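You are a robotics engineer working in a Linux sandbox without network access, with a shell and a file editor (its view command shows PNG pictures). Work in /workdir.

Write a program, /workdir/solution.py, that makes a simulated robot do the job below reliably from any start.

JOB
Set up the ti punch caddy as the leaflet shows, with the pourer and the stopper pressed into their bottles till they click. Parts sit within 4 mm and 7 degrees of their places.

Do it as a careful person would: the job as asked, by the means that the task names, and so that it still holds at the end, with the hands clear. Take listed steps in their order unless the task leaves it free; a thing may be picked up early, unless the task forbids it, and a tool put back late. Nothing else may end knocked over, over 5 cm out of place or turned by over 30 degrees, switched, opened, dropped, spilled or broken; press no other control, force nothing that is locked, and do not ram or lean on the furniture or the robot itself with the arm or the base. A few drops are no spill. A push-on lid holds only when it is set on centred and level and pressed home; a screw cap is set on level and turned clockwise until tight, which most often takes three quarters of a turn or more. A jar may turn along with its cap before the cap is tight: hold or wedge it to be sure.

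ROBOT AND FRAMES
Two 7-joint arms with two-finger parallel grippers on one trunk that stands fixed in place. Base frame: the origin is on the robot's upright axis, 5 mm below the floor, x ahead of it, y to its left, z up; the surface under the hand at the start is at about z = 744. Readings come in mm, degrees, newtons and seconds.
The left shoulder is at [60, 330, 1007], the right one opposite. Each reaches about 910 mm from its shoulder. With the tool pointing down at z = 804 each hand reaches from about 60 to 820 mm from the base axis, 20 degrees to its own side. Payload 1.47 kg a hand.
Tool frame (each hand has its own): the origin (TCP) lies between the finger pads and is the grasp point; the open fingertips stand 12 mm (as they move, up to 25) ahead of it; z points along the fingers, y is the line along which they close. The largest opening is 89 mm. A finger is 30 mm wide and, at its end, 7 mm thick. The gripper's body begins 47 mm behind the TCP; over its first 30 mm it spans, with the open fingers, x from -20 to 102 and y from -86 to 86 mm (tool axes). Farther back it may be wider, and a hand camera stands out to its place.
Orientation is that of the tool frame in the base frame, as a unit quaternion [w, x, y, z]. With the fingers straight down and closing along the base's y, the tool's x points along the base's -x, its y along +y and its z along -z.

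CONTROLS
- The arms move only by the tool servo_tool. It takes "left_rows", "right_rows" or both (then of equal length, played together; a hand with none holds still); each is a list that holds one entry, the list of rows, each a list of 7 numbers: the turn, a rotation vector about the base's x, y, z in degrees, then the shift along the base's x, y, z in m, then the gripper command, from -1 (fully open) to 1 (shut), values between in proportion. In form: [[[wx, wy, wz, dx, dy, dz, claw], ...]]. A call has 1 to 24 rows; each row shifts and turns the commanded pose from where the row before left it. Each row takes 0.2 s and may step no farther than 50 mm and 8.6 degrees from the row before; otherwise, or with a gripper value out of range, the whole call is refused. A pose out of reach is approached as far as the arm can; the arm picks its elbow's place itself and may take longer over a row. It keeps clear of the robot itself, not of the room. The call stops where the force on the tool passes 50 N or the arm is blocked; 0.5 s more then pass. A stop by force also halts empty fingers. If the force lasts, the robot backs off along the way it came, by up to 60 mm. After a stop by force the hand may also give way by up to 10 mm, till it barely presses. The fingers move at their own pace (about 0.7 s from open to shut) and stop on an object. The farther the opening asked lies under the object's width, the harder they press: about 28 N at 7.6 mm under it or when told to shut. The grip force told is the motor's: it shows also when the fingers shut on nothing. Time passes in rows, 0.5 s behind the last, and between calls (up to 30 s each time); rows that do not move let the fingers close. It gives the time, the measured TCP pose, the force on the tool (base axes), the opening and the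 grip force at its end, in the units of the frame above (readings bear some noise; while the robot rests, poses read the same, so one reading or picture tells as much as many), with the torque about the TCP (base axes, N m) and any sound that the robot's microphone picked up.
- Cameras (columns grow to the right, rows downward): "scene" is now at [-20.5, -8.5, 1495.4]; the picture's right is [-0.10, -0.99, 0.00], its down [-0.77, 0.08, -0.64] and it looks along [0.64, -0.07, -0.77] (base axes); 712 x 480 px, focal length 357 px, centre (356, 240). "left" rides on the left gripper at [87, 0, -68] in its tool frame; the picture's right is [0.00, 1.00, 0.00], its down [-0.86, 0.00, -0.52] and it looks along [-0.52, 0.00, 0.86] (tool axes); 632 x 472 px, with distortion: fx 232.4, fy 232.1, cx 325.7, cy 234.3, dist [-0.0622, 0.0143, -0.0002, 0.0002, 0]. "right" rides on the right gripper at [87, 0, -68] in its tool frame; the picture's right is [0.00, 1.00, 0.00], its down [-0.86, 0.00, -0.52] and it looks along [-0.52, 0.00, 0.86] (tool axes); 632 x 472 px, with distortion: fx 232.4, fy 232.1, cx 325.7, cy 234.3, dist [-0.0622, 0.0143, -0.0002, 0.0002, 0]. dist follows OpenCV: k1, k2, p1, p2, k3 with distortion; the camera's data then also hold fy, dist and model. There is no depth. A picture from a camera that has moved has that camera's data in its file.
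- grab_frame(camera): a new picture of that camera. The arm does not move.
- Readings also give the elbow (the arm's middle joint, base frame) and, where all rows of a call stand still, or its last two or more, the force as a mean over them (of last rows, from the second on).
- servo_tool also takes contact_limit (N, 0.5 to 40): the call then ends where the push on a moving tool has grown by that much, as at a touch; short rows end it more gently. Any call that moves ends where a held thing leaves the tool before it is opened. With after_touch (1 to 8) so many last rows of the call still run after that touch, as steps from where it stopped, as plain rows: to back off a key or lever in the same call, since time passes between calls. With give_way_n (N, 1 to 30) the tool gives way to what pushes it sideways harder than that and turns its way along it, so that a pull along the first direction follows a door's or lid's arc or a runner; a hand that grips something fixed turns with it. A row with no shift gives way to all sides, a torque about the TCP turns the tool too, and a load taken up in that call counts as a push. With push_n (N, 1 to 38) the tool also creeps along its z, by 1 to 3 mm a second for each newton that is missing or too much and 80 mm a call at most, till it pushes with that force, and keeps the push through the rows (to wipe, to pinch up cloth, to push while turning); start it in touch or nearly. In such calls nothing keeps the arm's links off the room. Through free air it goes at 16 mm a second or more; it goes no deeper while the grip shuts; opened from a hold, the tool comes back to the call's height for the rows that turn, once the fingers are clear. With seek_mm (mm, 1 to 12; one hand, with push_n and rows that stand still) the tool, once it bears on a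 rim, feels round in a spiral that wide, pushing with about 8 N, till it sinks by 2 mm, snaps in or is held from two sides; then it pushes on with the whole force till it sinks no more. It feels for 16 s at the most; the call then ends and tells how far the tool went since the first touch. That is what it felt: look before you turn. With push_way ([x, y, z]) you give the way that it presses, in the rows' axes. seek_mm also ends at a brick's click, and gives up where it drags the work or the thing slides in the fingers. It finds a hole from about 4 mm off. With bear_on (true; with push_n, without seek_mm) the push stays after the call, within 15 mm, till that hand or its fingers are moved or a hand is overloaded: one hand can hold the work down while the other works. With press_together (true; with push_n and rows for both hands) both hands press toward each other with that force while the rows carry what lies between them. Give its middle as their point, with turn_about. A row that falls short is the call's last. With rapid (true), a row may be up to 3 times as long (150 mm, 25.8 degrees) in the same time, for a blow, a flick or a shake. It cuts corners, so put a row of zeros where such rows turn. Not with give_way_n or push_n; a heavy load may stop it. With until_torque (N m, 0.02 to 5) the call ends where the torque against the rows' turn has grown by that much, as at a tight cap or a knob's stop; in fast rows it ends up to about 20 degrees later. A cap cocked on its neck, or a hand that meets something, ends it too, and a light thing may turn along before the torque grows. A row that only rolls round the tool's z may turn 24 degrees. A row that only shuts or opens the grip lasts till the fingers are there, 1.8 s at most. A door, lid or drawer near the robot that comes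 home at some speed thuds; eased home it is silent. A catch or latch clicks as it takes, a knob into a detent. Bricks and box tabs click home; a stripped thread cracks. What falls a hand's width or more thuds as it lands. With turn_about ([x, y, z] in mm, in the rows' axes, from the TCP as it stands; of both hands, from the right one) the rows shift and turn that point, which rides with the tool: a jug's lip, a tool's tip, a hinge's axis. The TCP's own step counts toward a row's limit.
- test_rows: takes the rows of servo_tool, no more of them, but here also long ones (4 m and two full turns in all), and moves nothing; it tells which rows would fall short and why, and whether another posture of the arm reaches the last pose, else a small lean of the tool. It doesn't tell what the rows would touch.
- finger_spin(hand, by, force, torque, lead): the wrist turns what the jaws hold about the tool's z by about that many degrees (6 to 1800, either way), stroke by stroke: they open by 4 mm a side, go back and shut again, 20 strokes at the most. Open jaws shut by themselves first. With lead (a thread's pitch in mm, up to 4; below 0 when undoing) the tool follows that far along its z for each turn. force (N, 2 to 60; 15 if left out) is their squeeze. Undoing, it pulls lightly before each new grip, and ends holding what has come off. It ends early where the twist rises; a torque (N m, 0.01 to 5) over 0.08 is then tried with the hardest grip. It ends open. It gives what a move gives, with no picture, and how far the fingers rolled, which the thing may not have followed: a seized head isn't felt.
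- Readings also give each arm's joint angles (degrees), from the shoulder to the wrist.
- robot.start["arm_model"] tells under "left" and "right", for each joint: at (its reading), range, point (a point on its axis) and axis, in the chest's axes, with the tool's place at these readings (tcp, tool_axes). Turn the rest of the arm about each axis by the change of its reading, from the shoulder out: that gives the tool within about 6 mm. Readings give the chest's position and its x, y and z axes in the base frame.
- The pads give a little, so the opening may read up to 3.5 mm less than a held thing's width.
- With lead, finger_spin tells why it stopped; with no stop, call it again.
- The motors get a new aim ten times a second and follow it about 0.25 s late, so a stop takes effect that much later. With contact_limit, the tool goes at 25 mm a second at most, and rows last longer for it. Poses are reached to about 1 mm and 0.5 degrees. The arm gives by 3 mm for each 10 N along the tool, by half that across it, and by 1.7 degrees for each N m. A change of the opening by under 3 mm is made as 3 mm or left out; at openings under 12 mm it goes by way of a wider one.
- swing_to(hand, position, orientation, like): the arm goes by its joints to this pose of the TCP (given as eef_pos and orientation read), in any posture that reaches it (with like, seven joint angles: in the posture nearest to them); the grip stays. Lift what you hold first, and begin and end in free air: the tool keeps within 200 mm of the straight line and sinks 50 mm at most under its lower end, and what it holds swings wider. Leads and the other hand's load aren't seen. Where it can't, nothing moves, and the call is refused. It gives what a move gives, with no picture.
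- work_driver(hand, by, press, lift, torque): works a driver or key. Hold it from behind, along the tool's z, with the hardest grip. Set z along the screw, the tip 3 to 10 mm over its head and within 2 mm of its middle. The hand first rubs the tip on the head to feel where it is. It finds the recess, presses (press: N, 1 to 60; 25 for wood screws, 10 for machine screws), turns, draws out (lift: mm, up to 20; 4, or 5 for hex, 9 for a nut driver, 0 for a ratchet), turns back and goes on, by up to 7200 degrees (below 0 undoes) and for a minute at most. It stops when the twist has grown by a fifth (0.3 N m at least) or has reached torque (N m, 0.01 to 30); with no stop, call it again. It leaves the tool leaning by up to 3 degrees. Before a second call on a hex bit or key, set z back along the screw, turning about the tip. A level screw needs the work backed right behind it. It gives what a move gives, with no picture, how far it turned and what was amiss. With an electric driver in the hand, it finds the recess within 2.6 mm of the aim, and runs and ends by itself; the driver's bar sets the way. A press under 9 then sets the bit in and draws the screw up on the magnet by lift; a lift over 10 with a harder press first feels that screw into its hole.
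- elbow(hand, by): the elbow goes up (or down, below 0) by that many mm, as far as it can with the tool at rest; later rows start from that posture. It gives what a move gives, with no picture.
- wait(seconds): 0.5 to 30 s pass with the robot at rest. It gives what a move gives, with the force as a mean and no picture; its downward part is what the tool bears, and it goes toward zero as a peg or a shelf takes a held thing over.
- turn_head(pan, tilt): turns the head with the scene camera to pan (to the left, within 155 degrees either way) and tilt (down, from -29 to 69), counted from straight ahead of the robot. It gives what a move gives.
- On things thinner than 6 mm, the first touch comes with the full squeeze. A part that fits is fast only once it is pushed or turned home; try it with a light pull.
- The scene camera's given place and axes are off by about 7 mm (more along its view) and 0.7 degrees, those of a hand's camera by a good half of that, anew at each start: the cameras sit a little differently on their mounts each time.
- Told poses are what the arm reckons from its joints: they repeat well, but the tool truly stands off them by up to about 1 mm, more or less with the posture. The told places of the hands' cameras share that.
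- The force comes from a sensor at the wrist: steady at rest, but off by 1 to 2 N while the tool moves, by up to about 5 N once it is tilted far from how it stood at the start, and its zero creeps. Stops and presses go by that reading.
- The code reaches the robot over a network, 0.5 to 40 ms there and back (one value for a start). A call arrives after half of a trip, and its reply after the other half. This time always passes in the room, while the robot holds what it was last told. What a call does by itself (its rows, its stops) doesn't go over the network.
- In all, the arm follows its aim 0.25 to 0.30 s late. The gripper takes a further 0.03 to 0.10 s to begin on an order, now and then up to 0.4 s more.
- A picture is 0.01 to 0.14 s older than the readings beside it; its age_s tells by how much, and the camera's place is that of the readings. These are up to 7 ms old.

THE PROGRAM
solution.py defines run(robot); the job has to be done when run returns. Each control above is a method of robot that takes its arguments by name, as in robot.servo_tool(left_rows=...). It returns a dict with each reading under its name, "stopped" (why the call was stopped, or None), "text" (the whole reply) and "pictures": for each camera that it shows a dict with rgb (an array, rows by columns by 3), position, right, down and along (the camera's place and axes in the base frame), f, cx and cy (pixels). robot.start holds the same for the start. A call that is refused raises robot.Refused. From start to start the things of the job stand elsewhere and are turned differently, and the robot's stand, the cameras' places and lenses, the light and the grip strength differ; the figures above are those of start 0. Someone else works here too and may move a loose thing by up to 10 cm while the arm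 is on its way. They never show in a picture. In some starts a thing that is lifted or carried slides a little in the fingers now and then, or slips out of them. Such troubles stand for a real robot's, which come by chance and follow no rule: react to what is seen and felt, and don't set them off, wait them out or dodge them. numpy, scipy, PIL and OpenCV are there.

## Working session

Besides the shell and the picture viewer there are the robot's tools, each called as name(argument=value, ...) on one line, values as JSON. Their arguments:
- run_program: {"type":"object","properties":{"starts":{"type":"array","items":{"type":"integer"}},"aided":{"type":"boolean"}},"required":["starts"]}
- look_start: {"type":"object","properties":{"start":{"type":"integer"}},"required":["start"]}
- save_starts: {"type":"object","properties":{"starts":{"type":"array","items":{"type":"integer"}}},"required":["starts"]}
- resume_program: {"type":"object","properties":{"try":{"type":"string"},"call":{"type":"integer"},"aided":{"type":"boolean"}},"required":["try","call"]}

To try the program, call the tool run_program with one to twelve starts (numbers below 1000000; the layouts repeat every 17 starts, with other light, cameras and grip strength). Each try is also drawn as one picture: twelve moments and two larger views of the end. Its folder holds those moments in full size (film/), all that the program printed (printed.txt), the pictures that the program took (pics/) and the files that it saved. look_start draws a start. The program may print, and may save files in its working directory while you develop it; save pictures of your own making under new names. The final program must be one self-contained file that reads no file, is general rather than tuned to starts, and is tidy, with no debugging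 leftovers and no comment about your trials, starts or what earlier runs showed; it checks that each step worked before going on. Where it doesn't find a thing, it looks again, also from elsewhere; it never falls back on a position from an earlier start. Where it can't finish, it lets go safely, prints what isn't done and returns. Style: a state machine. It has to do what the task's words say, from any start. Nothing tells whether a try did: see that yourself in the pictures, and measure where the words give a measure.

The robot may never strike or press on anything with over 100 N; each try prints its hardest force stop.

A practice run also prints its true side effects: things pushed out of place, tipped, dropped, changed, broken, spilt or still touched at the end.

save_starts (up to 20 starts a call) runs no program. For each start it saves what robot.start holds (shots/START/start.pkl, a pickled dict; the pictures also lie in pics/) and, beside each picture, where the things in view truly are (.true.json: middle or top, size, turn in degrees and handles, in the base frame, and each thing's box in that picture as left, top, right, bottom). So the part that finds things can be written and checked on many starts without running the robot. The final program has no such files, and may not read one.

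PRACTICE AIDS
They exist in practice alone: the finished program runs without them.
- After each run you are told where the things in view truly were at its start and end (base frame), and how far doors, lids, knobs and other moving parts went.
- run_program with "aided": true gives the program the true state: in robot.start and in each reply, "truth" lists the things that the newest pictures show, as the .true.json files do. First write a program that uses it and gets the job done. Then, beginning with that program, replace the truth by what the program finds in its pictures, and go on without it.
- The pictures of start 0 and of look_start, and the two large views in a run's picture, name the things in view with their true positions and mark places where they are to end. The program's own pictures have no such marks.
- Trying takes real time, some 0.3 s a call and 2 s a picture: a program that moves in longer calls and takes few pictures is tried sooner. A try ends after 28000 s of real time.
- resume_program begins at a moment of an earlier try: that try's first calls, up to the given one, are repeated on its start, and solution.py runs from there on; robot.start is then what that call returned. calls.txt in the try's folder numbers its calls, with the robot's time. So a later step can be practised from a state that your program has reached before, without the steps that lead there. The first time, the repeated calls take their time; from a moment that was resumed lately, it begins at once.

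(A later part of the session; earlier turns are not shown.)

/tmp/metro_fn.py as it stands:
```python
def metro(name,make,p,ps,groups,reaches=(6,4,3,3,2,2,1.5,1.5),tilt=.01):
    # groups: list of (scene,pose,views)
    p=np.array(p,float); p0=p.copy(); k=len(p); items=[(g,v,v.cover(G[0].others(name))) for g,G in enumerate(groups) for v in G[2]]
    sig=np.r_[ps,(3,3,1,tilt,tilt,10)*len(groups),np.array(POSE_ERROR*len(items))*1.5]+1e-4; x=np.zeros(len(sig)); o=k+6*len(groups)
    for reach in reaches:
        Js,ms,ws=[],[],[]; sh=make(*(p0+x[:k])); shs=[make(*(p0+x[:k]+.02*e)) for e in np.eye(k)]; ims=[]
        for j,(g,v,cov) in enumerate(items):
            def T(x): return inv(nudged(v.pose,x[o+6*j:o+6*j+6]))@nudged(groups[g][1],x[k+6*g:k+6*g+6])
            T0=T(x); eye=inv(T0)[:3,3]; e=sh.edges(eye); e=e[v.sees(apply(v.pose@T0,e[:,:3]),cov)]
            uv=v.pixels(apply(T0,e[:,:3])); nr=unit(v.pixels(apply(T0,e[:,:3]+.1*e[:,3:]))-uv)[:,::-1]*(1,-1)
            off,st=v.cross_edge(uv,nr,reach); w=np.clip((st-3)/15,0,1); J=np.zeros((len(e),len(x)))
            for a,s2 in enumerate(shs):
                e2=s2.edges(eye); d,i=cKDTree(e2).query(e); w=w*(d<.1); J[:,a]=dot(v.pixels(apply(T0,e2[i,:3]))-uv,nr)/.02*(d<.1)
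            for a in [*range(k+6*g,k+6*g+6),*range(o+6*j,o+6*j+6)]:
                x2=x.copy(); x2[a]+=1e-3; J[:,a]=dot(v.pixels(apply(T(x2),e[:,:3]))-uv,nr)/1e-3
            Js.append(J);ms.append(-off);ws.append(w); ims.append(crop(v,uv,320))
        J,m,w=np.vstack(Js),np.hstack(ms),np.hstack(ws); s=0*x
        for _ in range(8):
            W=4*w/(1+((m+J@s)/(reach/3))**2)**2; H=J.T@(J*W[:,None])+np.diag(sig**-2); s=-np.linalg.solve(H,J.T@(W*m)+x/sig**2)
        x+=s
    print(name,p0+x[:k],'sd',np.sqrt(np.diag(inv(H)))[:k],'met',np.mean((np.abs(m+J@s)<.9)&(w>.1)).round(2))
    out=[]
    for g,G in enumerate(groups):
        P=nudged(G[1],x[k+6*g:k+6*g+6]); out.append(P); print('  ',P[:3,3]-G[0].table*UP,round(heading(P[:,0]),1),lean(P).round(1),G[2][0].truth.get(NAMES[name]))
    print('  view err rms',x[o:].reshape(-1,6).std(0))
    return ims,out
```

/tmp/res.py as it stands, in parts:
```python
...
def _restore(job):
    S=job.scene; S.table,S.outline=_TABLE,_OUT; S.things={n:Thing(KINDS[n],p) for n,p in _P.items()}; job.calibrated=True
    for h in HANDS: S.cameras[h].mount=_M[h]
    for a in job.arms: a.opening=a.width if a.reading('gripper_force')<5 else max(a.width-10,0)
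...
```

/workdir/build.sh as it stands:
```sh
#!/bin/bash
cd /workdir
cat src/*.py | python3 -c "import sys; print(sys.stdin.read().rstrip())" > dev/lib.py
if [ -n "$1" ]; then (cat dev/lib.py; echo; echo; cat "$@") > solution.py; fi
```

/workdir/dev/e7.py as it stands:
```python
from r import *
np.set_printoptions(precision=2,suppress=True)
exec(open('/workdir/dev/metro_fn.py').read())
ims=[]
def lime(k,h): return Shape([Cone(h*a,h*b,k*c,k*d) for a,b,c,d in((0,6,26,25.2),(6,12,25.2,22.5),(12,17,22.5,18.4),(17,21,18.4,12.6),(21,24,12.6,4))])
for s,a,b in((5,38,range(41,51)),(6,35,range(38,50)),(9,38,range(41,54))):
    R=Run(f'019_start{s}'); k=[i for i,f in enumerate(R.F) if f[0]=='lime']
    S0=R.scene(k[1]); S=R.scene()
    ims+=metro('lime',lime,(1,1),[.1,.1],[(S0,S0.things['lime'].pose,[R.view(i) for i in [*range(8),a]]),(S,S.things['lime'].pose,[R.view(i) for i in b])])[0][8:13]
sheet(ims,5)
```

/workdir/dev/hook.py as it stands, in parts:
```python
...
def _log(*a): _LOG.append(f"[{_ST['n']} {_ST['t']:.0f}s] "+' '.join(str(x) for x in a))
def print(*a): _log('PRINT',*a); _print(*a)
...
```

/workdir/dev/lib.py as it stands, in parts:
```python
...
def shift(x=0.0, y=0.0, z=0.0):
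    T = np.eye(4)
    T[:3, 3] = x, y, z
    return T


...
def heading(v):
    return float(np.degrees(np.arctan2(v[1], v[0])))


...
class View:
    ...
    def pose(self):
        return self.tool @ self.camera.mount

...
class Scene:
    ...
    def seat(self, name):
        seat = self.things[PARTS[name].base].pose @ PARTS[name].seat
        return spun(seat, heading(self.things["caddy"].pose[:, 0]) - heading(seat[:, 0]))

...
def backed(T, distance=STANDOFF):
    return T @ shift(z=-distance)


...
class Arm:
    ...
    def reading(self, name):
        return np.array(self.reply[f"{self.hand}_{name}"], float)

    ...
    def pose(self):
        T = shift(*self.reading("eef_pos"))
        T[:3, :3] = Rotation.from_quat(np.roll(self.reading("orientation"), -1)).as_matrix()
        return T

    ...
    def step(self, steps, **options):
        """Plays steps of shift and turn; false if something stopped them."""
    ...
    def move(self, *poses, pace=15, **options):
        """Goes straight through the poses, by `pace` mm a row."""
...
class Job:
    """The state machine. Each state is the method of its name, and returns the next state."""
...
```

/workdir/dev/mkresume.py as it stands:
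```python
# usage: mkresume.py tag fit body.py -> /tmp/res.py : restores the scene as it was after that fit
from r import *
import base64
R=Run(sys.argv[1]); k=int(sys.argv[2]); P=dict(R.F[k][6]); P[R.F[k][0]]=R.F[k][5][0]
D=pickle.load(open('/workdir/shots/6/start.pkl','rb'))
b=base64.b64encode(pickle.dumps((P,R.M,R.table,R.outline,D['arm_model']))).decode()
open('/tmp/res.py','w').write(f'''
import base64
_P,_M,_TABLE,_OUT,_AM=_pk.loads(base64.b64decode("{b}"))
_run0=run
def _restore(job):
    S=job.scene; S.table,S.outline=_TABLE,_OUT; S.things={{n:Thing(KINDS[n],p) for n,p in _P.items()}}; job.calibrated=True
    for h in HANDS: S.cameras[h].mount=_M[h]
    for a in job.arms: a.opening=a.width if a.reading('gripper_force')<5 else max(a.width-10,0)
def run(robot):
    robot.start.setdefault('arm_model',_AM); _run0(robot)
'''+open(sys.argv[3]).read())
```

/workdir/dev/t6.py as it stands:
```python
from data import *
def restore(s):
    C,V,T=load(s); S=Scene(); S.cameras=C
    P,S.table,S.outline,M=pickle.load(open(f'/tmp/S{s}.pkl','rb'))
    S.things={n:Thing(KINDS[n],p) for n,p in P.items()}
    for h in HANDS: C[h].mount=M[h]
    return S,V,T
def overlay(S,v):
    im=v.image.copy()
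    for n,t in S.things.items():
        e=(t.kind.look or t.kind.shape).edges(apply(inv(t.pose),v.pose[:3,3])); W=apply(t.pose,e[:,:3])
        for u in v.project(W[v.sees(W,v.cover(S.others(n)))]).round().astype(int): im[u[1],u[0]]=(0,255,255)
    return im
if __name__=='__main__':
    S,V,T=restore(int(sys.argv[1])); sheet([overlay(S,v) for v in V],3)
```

```bash
cd /workdir/dev; sed -i 's/; ims.append(crop(v,uv,320))/; len(uv) and ims.append(crop(v,uv,220))/; s/,G\[2\]\[0\].truth.get(NAMES\[name\]))/)/' metro_fn.py; python3 e7.py 2>&1 | tail -20
```

```text
lime [1. 1.] sd [0.1 0.1] met 0.0
   [556.83  81.35  -0.  ] -144.0 0.0
   [740.62  28.02  34.98] -124.6 0.0
  view err rms [0. 0. 0. 0. 0. 0.]
lime [1. 1.] sd [0.1 0.1] met 0.0
   [ 719.71 -317.19   -0.  ] 144.0 0.0
   [637.21 -12.73  34.61] -164.9 0.1
  view err rms [0. 0. 0. 0. 0. 0.]
lime [1. 1.] sd [0.1 0.1] met 0.0
   [ 739.9  -333.12   -0.  ] -72.0 0.0
   [755.9  -93.87  34.76] -21.7 0.0
  view err rms [0. 0. 0. 0. 0. 0.]
```

View /tmp/a.png

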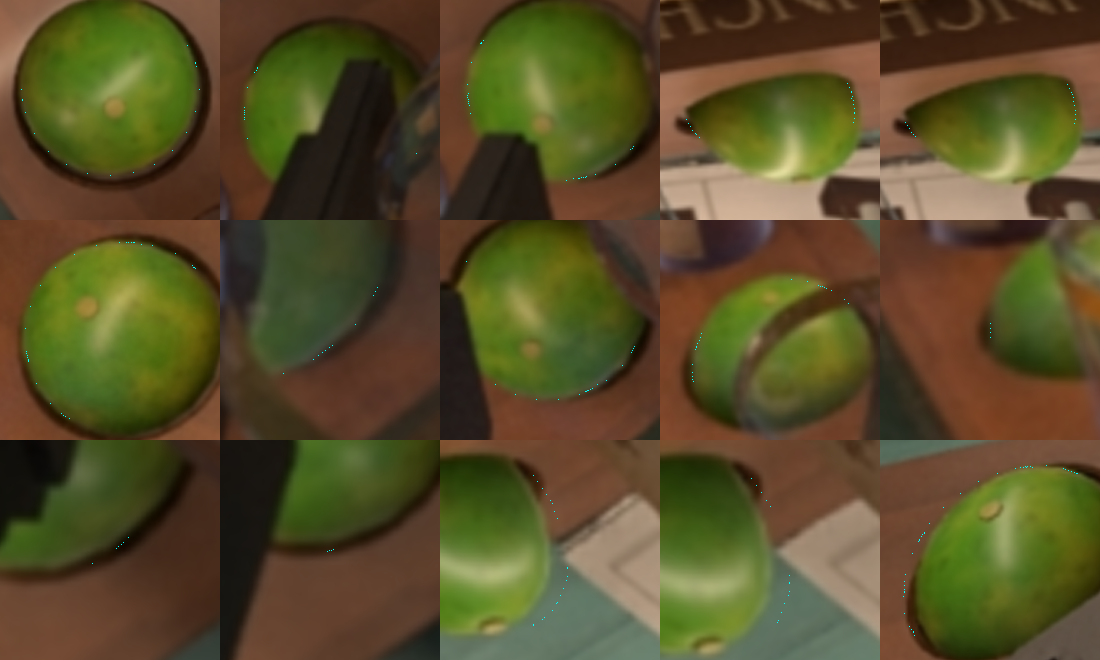

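```bash
cd /workdir/dev; sed -i 's/Cone(h\*a,h\*b,k\*c,k\*d)/Cone(h*a\/24,h*b\/24,k*c\/26,k*d\/26)/; s/(1,1),\[.1,.1\]/(26,24),[2,2]/' e7.py; python3 e7.py 2>&1 | tail -20; python3 - <<E
import sys; sys.path.insert(0,'/workdir/dev')
from t6 import *
for s in range(17):
    S,V,T=restore(s); c=S.things['caddy'].pose
    print(s,c[:2,3].round(),round(heading(c[:,0])),[round(min(np.linalg.norm(S.seat(n)[:2,3]-(60,y)) for y in(330,-330))) for n in('rum','syrup')],end=' | ')
E
```

```text
lime [25.64 25.12] sd [0.05 0.39] met 0.97
   [556.95  81.27  -1.07] -144.0 0.0
   [740.56  28.08  37.5 ] -124.5 0.0
  view err rms [0.17 0.33 0.37 0.03 0.01 0.01]
lime [25.6  24.83] sd [0.07 0.45] met 0.96
   [ 719.59 -317.26   -0.81] 144.0 0.0
   [637.36 -12.75  35.95] -164.9 0.1
  view err rms [0.21 0.27 0.27 0.01 0.01 0.01]
lime [25.77 23.66] sd [0.07 0.4 ] met 0.93
   [ 739.78 -333.2    -0.76] -72.0 0.0
   [755.32 -94.39  34.08] -21.7 0.0
  view err rms [0.44 0.33 0.28 0.02 0.03 0.02]
0 [636. 258.] -82 [560, 569] | 1 [747. 391.] 100 [711, 696] | 2 [755. 234.] -107 [730, 710] | 3 [678.  58.] -94 [645, 661] | 4 [738. 134.] -81 [664, 687] | 5 [742.  48.] -95 [710, 725] | 6 [638.  10.] -90 [612, 640] | 7 [726.  59.] -85 [671, 698] | 8 [742. 158.] 99 [759, 723] | 9 [761. -73.] -97 [770, 769] | 10 [722. -46.] -82 [695, 734] | 11 [718.  95.] 87 [719, 714] | 12 [655. 173.] -81 [578, 598] | 13 [731. 249.] -94 [680, 675] | 14 [709. -39.] -96 [708, 729] | 15 [ 713. -195.] -118 [750, 698] | 16 [651. 315.] -68 [554, 574] | 
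```

```bash
cd /workdir; ./L 9 'PRESS pourer' 40 | sed '/CHOOSE/q' | cut -c1-150;  ./L 9 'PRESS stopper' 40 | sed '/CHOOSE/q' | cut -c1-150; ls /tmp/*.py; ls runs | tail -22 | tr '\n' ' '
```

```text
[144 183s] PRESS pourer
[145 185s] servo l [0. 0. 0.] p [753.4 103.8 915.5] f [1.5 0.8 0.0] w 11.6 
[146 187s] swing l 0.0 p [747.3 114.9 995.7] f [1.3 1.1 -0.3] w 11.6 
[147 188s] swing l 2.0 p [767.5 111.7 995.7] f [1.4 0.8 -0.3] w 11.6 
[149 189s] fit 58 pourer [27] d [ 0.4 -0.2 -0.1 0. 0. 0. ] met 0.81 ev 0.11 E [ 1. -0.2 -0.5] yaw -0 tilt 0/0
[150 192s] servo l [ 6.6 -50.9 -26.2] c6 p [774.5 61.5 969.8] f [1.7 0.7 0.3] w 11.6 
[151 193s] servo l [ 0. 0. -4.] p [774.3 60.7 968.9] f [0.2 1.5 4.1] w 11.6 
[152 194s] servo l [-0.3 0.8 -4. ] p [773.9 61.1 968.6] f [0.6 1.0 7.5] w 12.0 
[153 194s] servo l [ 0.1 0.4 -4. ] p [774.3 61.1 968.5] f [-0.5 1.3 10.6] w 12.0 
[154 195s] servo l [-0.5 0.5 -4. ] p [774.2 61.7 968.3] f [-0.2 1.1 14.2] w 12.0 
[155 196s] servo l [-0.4 -0. -4. ] p [773.8 61.6 967.4] f [-0.5 1.0 17.8] w 12.0 heard=snap
[156 197s] servo l [ 1.1 -1.6 22. ] p [773.8 61.4 970.6] f [1.1 0.8 -0.4] w 11.6 
[157 198s] servo l [-6. 51.6 24. ] p [768.8 113.2 995.0] f [1.2 0.7 -0.1] w 11.6 
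[157 198s] CHOOSE pourer
[208 264s] PRESS stopper
[209 267s] swing l 6.0 p [587.4 149.3 992.9] f [0.5 -0.4 1.9] w 39.6 
[210 269s] swing l 1.0 p [420.0 379.6 1110.5] f [0.2 -0.6 1.3] w 39.6 
[211 271s] servo r [0. 0. 0.] p [419.9 -379.9 1109.5] f [0.0 0.2 1.2] w 0.0 
[212 273s] swing r 0.0 p [658.4 -126.2 1011.2] f [-0.2 0.1 1.2] w 0.0 
[213 274s] swing r 1.0 p [737.2 -40.5 979.6] f [0.1 0.7 0.9] w 0.0 
[215 275s] fit 73 stopper [37] d [-1.9 1.1 0.1 -0. -0. -0. ] met 1.00 ev 0.09 E [-0.1 0.5 -0.9] yaw 180 tilt 0/0
[216 278s] servo r [ 26. 12.2 -47.7] c6 p [763.8 -28.6 932.2] f [0.0 0.3 0.9] w 0.0 
[217 279s] servo r [ 0. 0. -4.] p [763.9 -28.3 929.7] f [-0.3 0.6 3.1] w 0.0 
[218 280s] servo r [-0.2 -0.1 -4. ] p [763.9 -28.2 929.6] f [-1.1 0.0 7.7] w 0.0 
[219 280s] servo r [-0.4 -0.4 -4. ] p [764.0 -28.0 929.5] f [-1.0 -0.3 10.0] w 0.0 
[220 281s] servo r [-0.4 -0.6 -4. ] p [763.9 -28.2 929.4] f [-0.7 0.0 13.1] w 0.0 
[221 282s] servo r [-0.3 -0.4 -4. ] p [764.0 -28.4 929.3] f [-1.5 0.4 16.7] w 0.0 
[222 282s] servo r [-0.6 -0.1 -4. ] p [764.0 -28.3 929.2] f [-2.0 -0.3 20.0] w 0.0 
[223 283s] servo r [-0.7 -0.4 -4. ] p [763.8 -28.5 929.0] f [-1.3 -0.3 23.2] w 0.0 
[224 284s] servo r [-0.4 -0.3 -4. ] p [763.9 -28.4 928.9] f [-2.2 -0.8 26.5] w 0.0 
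[225 285s] servo r [-0.7 -0.5 -4. ] p [763.8 -28.8 928.0] f [-3.3 -0.4 29.2] w 0.0 heard=snap
[226 286s] servo r [ 3.7 2.7 38. ] p [762.9 -28.4 934.0] f [0.0 0.1 0.9] w 0.0 
[227 288s] servo r [-27.7 -11.6 46. ] p [735.5 -40.2 980.3] f [-0.2 0.3 1.0] w 0.0 
[227 288s] CHOOSE stopper
/tmp/metro_fn.py
/tmp/res.py
/tmp/tr.py
012_start13 012_start14 012_start15 012_start16 012_start33 012_start9 013_start6 013_start9 014_start6 014_start9 015_start6 015_start9 016_start6 017_start4 017_start5 017_start6 017_start9 018_start5 019_start4 019_start5 019_start6 019_start9 
```

```bash
cd /workdir/dev; cat > /tmp/body.py <<'E'
def _exp(job):
    _restore(job); arm=job.arms[1]; arm.opening=0
    touch=backed(arm.pose,-60); 
    arm.move(backed(touch,50),shift(z=4)@touch,pace=5,contact_limit=6)
    _log('A stepwise')
    for k in range(16):
        if not arm.step([np.r_[0,0,-4,0,0,0]]): break
    arm.move(shift(z=4)@touch,pace=8)
    _log('B push_n')
    for k in range(2):
        arm.step(np.zeros((15,6)),push_n=38,push_way=[0,0,-1]); _log(arm.reply['text'][:300])
    arm.step(np.zeros((2,6)))
    arm.step([np.r_[0,0,5,0,0,0]])
    for k in range(12):
        if arm.pose[2,3]>touch[2,3]+2: break
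        arm.step([np.r_[0,0,5,0,0,0]])
    arm.aim=arm.pose
    arm.move(shift(z=2)@touch,pace=8)
    _log('C shove')
    arm.step([np.r_[0,0,-7,0,0,0]]*4)
    arm.step([np.r_[0,0,-20,0,0,0]])
    arm.move(shift(z=4)@touch,pace=20)
    arm.move(backed(touch,60))
Job.run=_exp
E
python3 mkresume.py 019_start9 73 /tmp/body.py; cd ..; ./build.sh dev/hook.py /tmp/res.py; sed -n '226,229p' runs/019_start9/calls.txt | cut -c1-150
```

```text
226 287.8 s servo_tool
227 289.8 s servo_tool
228 292.0 s swing_to
229 293.0 s wait
```

resume_program(try="019_start9", call=227)

```text
start 9: the program ran to its end; ended at 314 s after 21 calls; force stops 0; side effects: none; picture: runs/020_start9/film.png
truly, at the start (base frame, mm): punch caddy middle [759.0, -75.0, 762.0], turned -97.0 degrees; small rum bottle middle [533.0, 249.0, 828.0], turned -156.0 degrees; small syrup bottle middle [606.0, -160.0, 805.0], turned -64.0 degrees; serving lime middle [738.0, -334.0, 755.0], turned -150.0 degrees; small punch glass middle [732.0, 183.0, 778.0], turned -179.0 degrees; forked swizzle stick middle [495.0, 23.0, 752.0], turned 100.0 degrees; rum pourer middle [676.0, 251.0, 755.0], turned 105.0 degrees; syrup stopper middle [613.0, 232.0, 755.0], turned 78.0 degrees; drying block middle [582.0, 19.0, 758.0], turned -90.0 degrees
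truly, at the end (base frame, mm): punch caddy middle [759.0, -75.0, 762.0], turned -97.0 degrees; small rum bottle middle [775.0, 46.0, 842.0], turned -101.0 degrees; small syrup bottle middle [772.0, -24.0, 826.0], turned -97.0 degrees; serving lime middle [738.0, -334.0, 755.0], turned -150.0 degrees; small punch glass middle [732.0, 183.0, 778.0], turned -179.0 degrees; forked swizzle stick middle [495.0, 23.0, 752.0], turned 100.0 degrees; rum pourer middle [775.0, 47.0, 949.0], turned -95.0 degrees; syrup stopper middle [780.0, -21.0, 887.0], turned 159.0 degrees; drying block middle [582.0, 19.0, 758.0], turned -90.0 degrees; leaflet middle [988.0, 39.0, 876.0], turned -89.0 degrees
time 314 calls 21 pics 0 cpu 0
```

```bash
cd /workdir; ./L 9 'servo' 60 | cut -c1-330
```

```text
[1 289s] servo r [ 27.8 11.8 -47.9] c6 p [762.8 -28.5 932.2] f [-0.3 0.4 0.8] w 0.0 
[1 289s] A stepwise
[2 290s] servo r [ 0. 0. -4.] p [762.9 -28.3 928.5] f [-0.4 0.2 1.3] w 0.0 
[3 291s] servo r [ 0. 0. -4.] p [763.4 -28.1 928.5] f [-1.1 0.0 4.7] w 0.0 
[4 292s] servo r [ 0. 0. -4.] p [763.8 -28.0 928.5] f [-1.2 -0.5 7.9] w 0.0 
[5 292s] servo r [ 0. 0. -4.] p [764.3 -28.1 928.5] f [-2.0 -0.3 11.6] w 0.0 
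[6 293s] servo r [ 0. 0. -4.] p [765.2 -27.6 928.5] f [-2.4 -0.7 14.5] w 0.0 
[7 294s] servo r [ 0. 0. -4.] p [766.1 -27.4 928.6] f [-2.5 -0.9 18.1] w 0.0 
[8 295s] servo r [ 0. 0. -4.] p [766.9 -27.2 928.8] f [-3.0 -1.2 21.2] w 0.0 
[9 295s] servo r [ 0. 0. -4.] p [767.2 -27.3 928.8] f [-3.2 -1.2 24.7] w 0.0 
[10 296s] servo r [ 0. 0. -4.] p [767.7 -26.8 928.5] f [-4.1 -2.2 27.9] w 0.0 
[11 297s] servo r [ 0. 0. -4.] p [768.8 -27.1 929.1] f [-1.2 -0.1 2.9] w 0.0 the arm was blocked
[12 298s] servo r [-5.2 -1.9 3. ] p [763.5 -29.0 931.0] f [-0.2 0.2 1.1] w 0.0 
[12 298s] B push_n
[13 302s] servo r [0. 0. 0.] p [770.0 -27.1 929.5] f [-0.5 0.0 3.0] w 0.0 the arm was blocked
[13 302s] time: 302.2
left_eef_pos: [419.8 380.4 1110.1]
left_orientation: [0.002 0.954 -0.002 0.301]
left_ft_force: [0.2 -0.1 1.1]
left_mean force: [0.02 -0.2 0.94]
left_wrist_torque: [0.0 0.13 0.01]
left_gripper_width: 39.6
left_gripper_force: 0.1
left_joint angles: [-8.8 -49.4 -1.7 146.8 6.6
[14 306s] servo r [0. 0. 0.] p [778.7 -23.4 929.9] f [-0.9 0.4 2.9] w 0.0 the arm was blocked
[14 306s] time: 306.3
left_eef_pos: [419.9 380.3 1110.1]
left_orientation: [0.002 0.954 -0.002 0.301]
left_ft_force: [0.1 -0.1 1.0]
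left_mean force: [0.2 -0.11 1.1]
left_wrist_torque: [0.0 0.09 0.01]
left_gripper_width: 39.6
left_gripper_force: 0.1
left_joint angles: [-8.8 -49.4 -1.7 146.8 6.6
[15 307s] servo r [0. 0. 0.] p [778.8 -23.5 929.8] f [-1.2 0.2 3.7] w 0.0 
[16 308s] servo r [0. 0. 5.] p [778.7 -23.7 933.7] f [0.0 0.3 0.9] w 0.0 
[17 309s] servo r [-15.1 -5.3 -3.6] p [763.2 -28.8 929.6] f [0.0 0.4 1.0] w 0.0 
[17 309s] C shove
[18 311s] servo r [ 0. 0. -28.] p [765.8 -28.2 924.2] f [-7.1 -2.3 21.2] w 0.0 
[19 312s] servo r [ 0. 0. -20.] p [768.7 -27.7 924.8] f [-3.4 -0.9 3.2] w 0.0 the arm was blocked
[20 313s] servo r [-5.1 -1.3 7.3] p [764.5 -28.5 930.1] f [-0.2 0.4 1.0] w 0.0 
[21 314s] servo r [-27.8 -11.8 47.9] p [736.6 -40.3 978.4] f [0.0 0.4 1.0] w 0.0 
[21 314s] PRINT time 314 calls 21 pics 0 cpu 0
```

View /workdir/runs/020_start9/film.png

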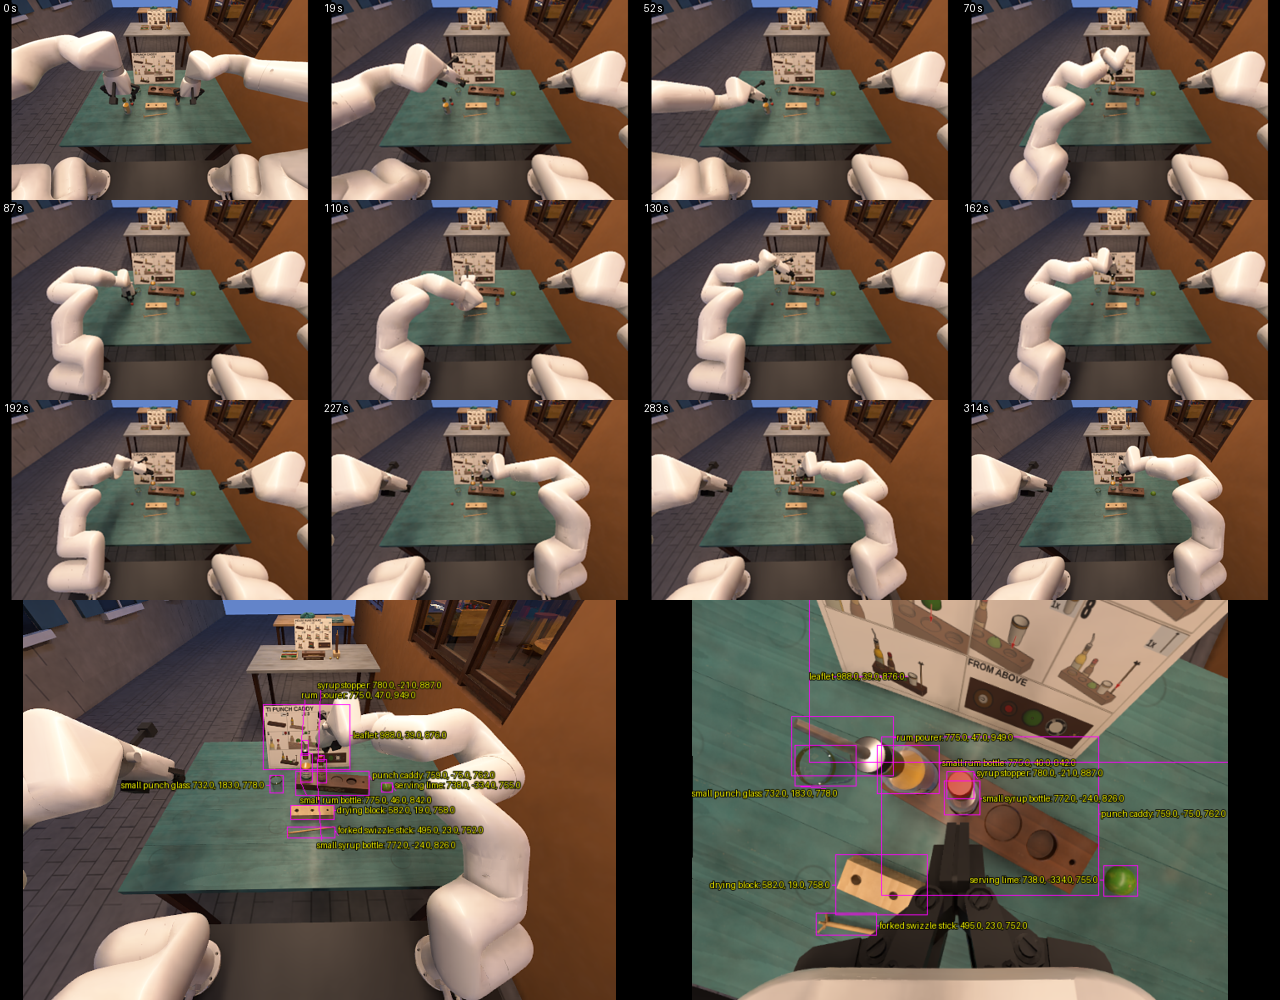

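```bash
cd /workdir/dev; cat > /tmp/body.py <<'E'
def _exp(job):
    _restore(job); arm=job.arms[1]; arm.opening=0
    touch=backed(arm.pose,-60); 
    arm.move(backed(touch,50),shift(z=4)@touch,pace=5,contact_limit=6)
    rest, spot = arm.reading("ft_force"), arm.pose[:3, 3]
    for goal in (42,55,62):
        force=np.zeros(3)
        while arm.pose[2,3]-arm.aim[2,3]<27:
            way = 0.3 * force + 0.7 * (spot - arm.pose[:3, 3]); way[2]=-4
            arm.step([np.r_[way,0,0,0]]); force=arm.reading("ft_force") - rest
        way=(arm.aim-arm.pose)[:3,3]*(goal/force[2]-1)
        arm.step([np.r_[way,0,0,0]])
        arm.move(shift(z=4)@touch,pace=8)
    arm.move(backed(touch,60))
Job.run=_exp
E
python3 mkresume.py 019_start9 73 /tmp/body.py; cd ..; ./build.sh dev/hook.py /tmp/res.py; grep -h -B1 snap runs/019_*/log.txt | cut -c1-120
```

```text
[159 227s]     servo l [-0.7  0.2 -4. ]  p [749.0, 183.1, 969.8] f [-1.7, 1.2, 25.1] w 12.2 
[160 228s]     servo l [-0.4  0.5 -4. ]  p [748.9, 183.4, 968.9] f [-2.5, 1.4, 28.9] w 12.2  heard=snap
--
[226 311s]     servo l [-0.2  0.2 -4. ]  p [751.1, 93.2, 930.9] f [-1.7, 0.4, 17.3] w 0.0 
[227 312s]     servo l [-0.7  0.4 -4. ]  p [750.8, 93.2, 929.9] f [-2.1, 0.2, 20.7] w 0.0  heard=snap
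--
[133 181s]     servo l [-0.4  0.1 -4. ]  p [637.0, 129.0, 966.0] f [-1.1, 0.4, 14.4] w 12.8 
[134 181s]     servo l [-0.6  0.2 -4. ]  p [636.6, 128.8, 965.0] f [-2.3, 0.6, 19.3] w 13.2  heard=snap
--
[200 265s]     servo l [-0.6  0.4 -4. ]  p [638.7, 55.1, 924.0] f [-2.8, 1.3, 19.1] w 0.0 
[201 266s]     servo l [-1.1  0.7 -4. ]  p [637.9, 55.2, 923.2] f [-1.7, 0.3, 22.3] w 0.0  heard=snap
--
[154 195s]     servo l [-0.5  0.5 -4. ]  p [774.2, 61.7, 968.3] f [-0.2, 1.1, 14.2] w 12.0 
[155 196s]     servo l [-0.4 -0.  -4. ]  p [773.8, 61.6, 967.4] f [-0.5, 1.0, 17.8] w 12.0  heard=snap
--
[224 284s]     servo r [-0.4 -0.3 -4. ]  p [763.9, -28.4, 928.9] f [-2.2, -0.8, 26.5] w 0.0 
[225 285s]     servo r [-0.7 -0.5 -4. ]  p [763.8, -28.8, 928.0] f [-3.3, -0.4, 29.2] w 0.0  heard=snap
```

resume_program(try="019_start9", call=227)

```text
start 9: the program ran to its end; ended at 315 s after 32 calls; force stops 2, the hardest at 57 N; side effects: none; picture: runs/021_start9/film.png
truly, at the start (base frame, mm): punch caddy middle [759.0, -75.0, 762.0], turned -97.0 degrees; small rum bottle middle [533.0, 249.0, 828.0], turned -156.0 degrees; small syrup bottle middle [606.0, -160.0, 805.0], turned -64.0 degrees; serving lime middle [738.0, -334.0, 755.0], turned -150.0 degrees; small punch glass middle [732.0, 183.0, 778.0], turned -179.0 degrees; forked swizzle stick middle [495.0, 23.0, 752.0], turned 100.0 degrees; rum pourer middle [676.0, 251.0, 755.0], turned 105.0 degrees; syrup stopper middle [613.0, 232.0, 755.0], turned 78.0 degrees; drying block middle [582.0, 19.0, 758.0], turned -90.0 degrees
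truly, at the end (base frame, mm): punch caddy middle [759.0, -75.0, 762.0], turned -97.0 degrees; small rum bottle middle [775.0, 46.0, 842.0], turned -101.0 degrees; small syrup bottle middle [765.0, -27.0, 823.0], turned -98.0 degrees; serving lime middle [738.0, -334.0, 755.0], turned -150.0 degrees; small punch glass middle [732.0, 183.0, 778.0], turned -179.0 degrees; forked swizzle stick middle [495.0, 23.0, 752.0], turned 100.0 degrees; rum pourer middle [775.0, 47.0, 949.0], turned -95.0 degrees; syrup stopper middle [765.0, -27.0, 886.0], turned 160.0 degrees; drying block middle [582.0, 19.0, 758.0], turned -90.0 degrees; leaflet middle [988.0, 39.0, 876.0], turned -89.0 degrees
time 314 calls 32 pics 0 cpu 0
```

```bash
cd /workdir; ./L 9 'servo' 60 | cut -c1-230 | grep -B1 -A1 -v -e '-4\. *\]'
```

```text
[1 289s] servo r [ 27.8 11.8 -47.9] c6 p [762.8 -28.5 932.2] f [-0.3 0.4 0.8] w 0.0 
[2 290s] servo r [ 0. 0. -4.] p [762.9 -28.3 928.5] f [-0.3 0.3 1.3] w 0.0 
--
[9 295s] servo r [-0.4 -0.2 -4. ] p [762.8 -28.4 928.2] f [-3.2 -0.9 25.0] w 0.0 
[10 297s] servo r [ -2.4 -1.9 -20.6] p [764.5 -28.3 928.7] f [-0.8 0.0 3.0] w 0.0 the arm was blocked
[11 297s] servo r [-0.9 -0.7 3.4] p [763.5 -29.3 929.2] f [-0.5 0.3 0.6] w 0.0 
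[12 298s] servo r [-0.5 0.6 -4. ] p [763.1 -28.5 928.3] f [0.2 -0.3 3.5] w 0.0 
--
[19 303s] servo r [-0.8 -0.3 -4. ] p [763.1 -28.9 928.1] f [-2.3 -2.2 27.0] w 0.0 
[20 304s] servo r [ -5.2 -1. -30.7] p [763.3 -28.6 928.8] f [-1.0 -0.2 3.8] w 0.0 the force on the tool passed its limit at 52 N (the readings are from after the stop)
[21 305s] servo r [ 0.3 -0.4 3.3] p [763.7 -28.9 930.3] f [0.0 0.3 0.7] w 0.0 
[22 306s] servo r [-0.6 0.3 -4. ] p [764.1 -28.3 928.6] f [-0.4 -0.2 3.4] w 0.0 
--
[29 311s] servo r [-1.1 -0.3 -4. ] p [763.3 -28.8 928.0] f [-1.2 -1.6 26.7] w 0.0 
[30 312s] servo r [ -8.7 -1.7 -38.8] p [763.8 -28.4 928.6] f [-0.8 -0.4 3.5] w 0.0 the force on the tool passed its limit at 57 N (the readings are from after the stop)
[31 313s] servo r [-0.2 -0.6 3.5] p [764.1 -29.0 929.2] f [-0.2 0.3 1.0] w 0.0 
[32 314s] servo r [-27.8 -11.8 47.9] p [736.0 -40.3 977.8] f [-0.3 0.3 0.8] w 0.0 
[32 314s] PRINT time 314 calls 32 pics 0 cpu 0
```

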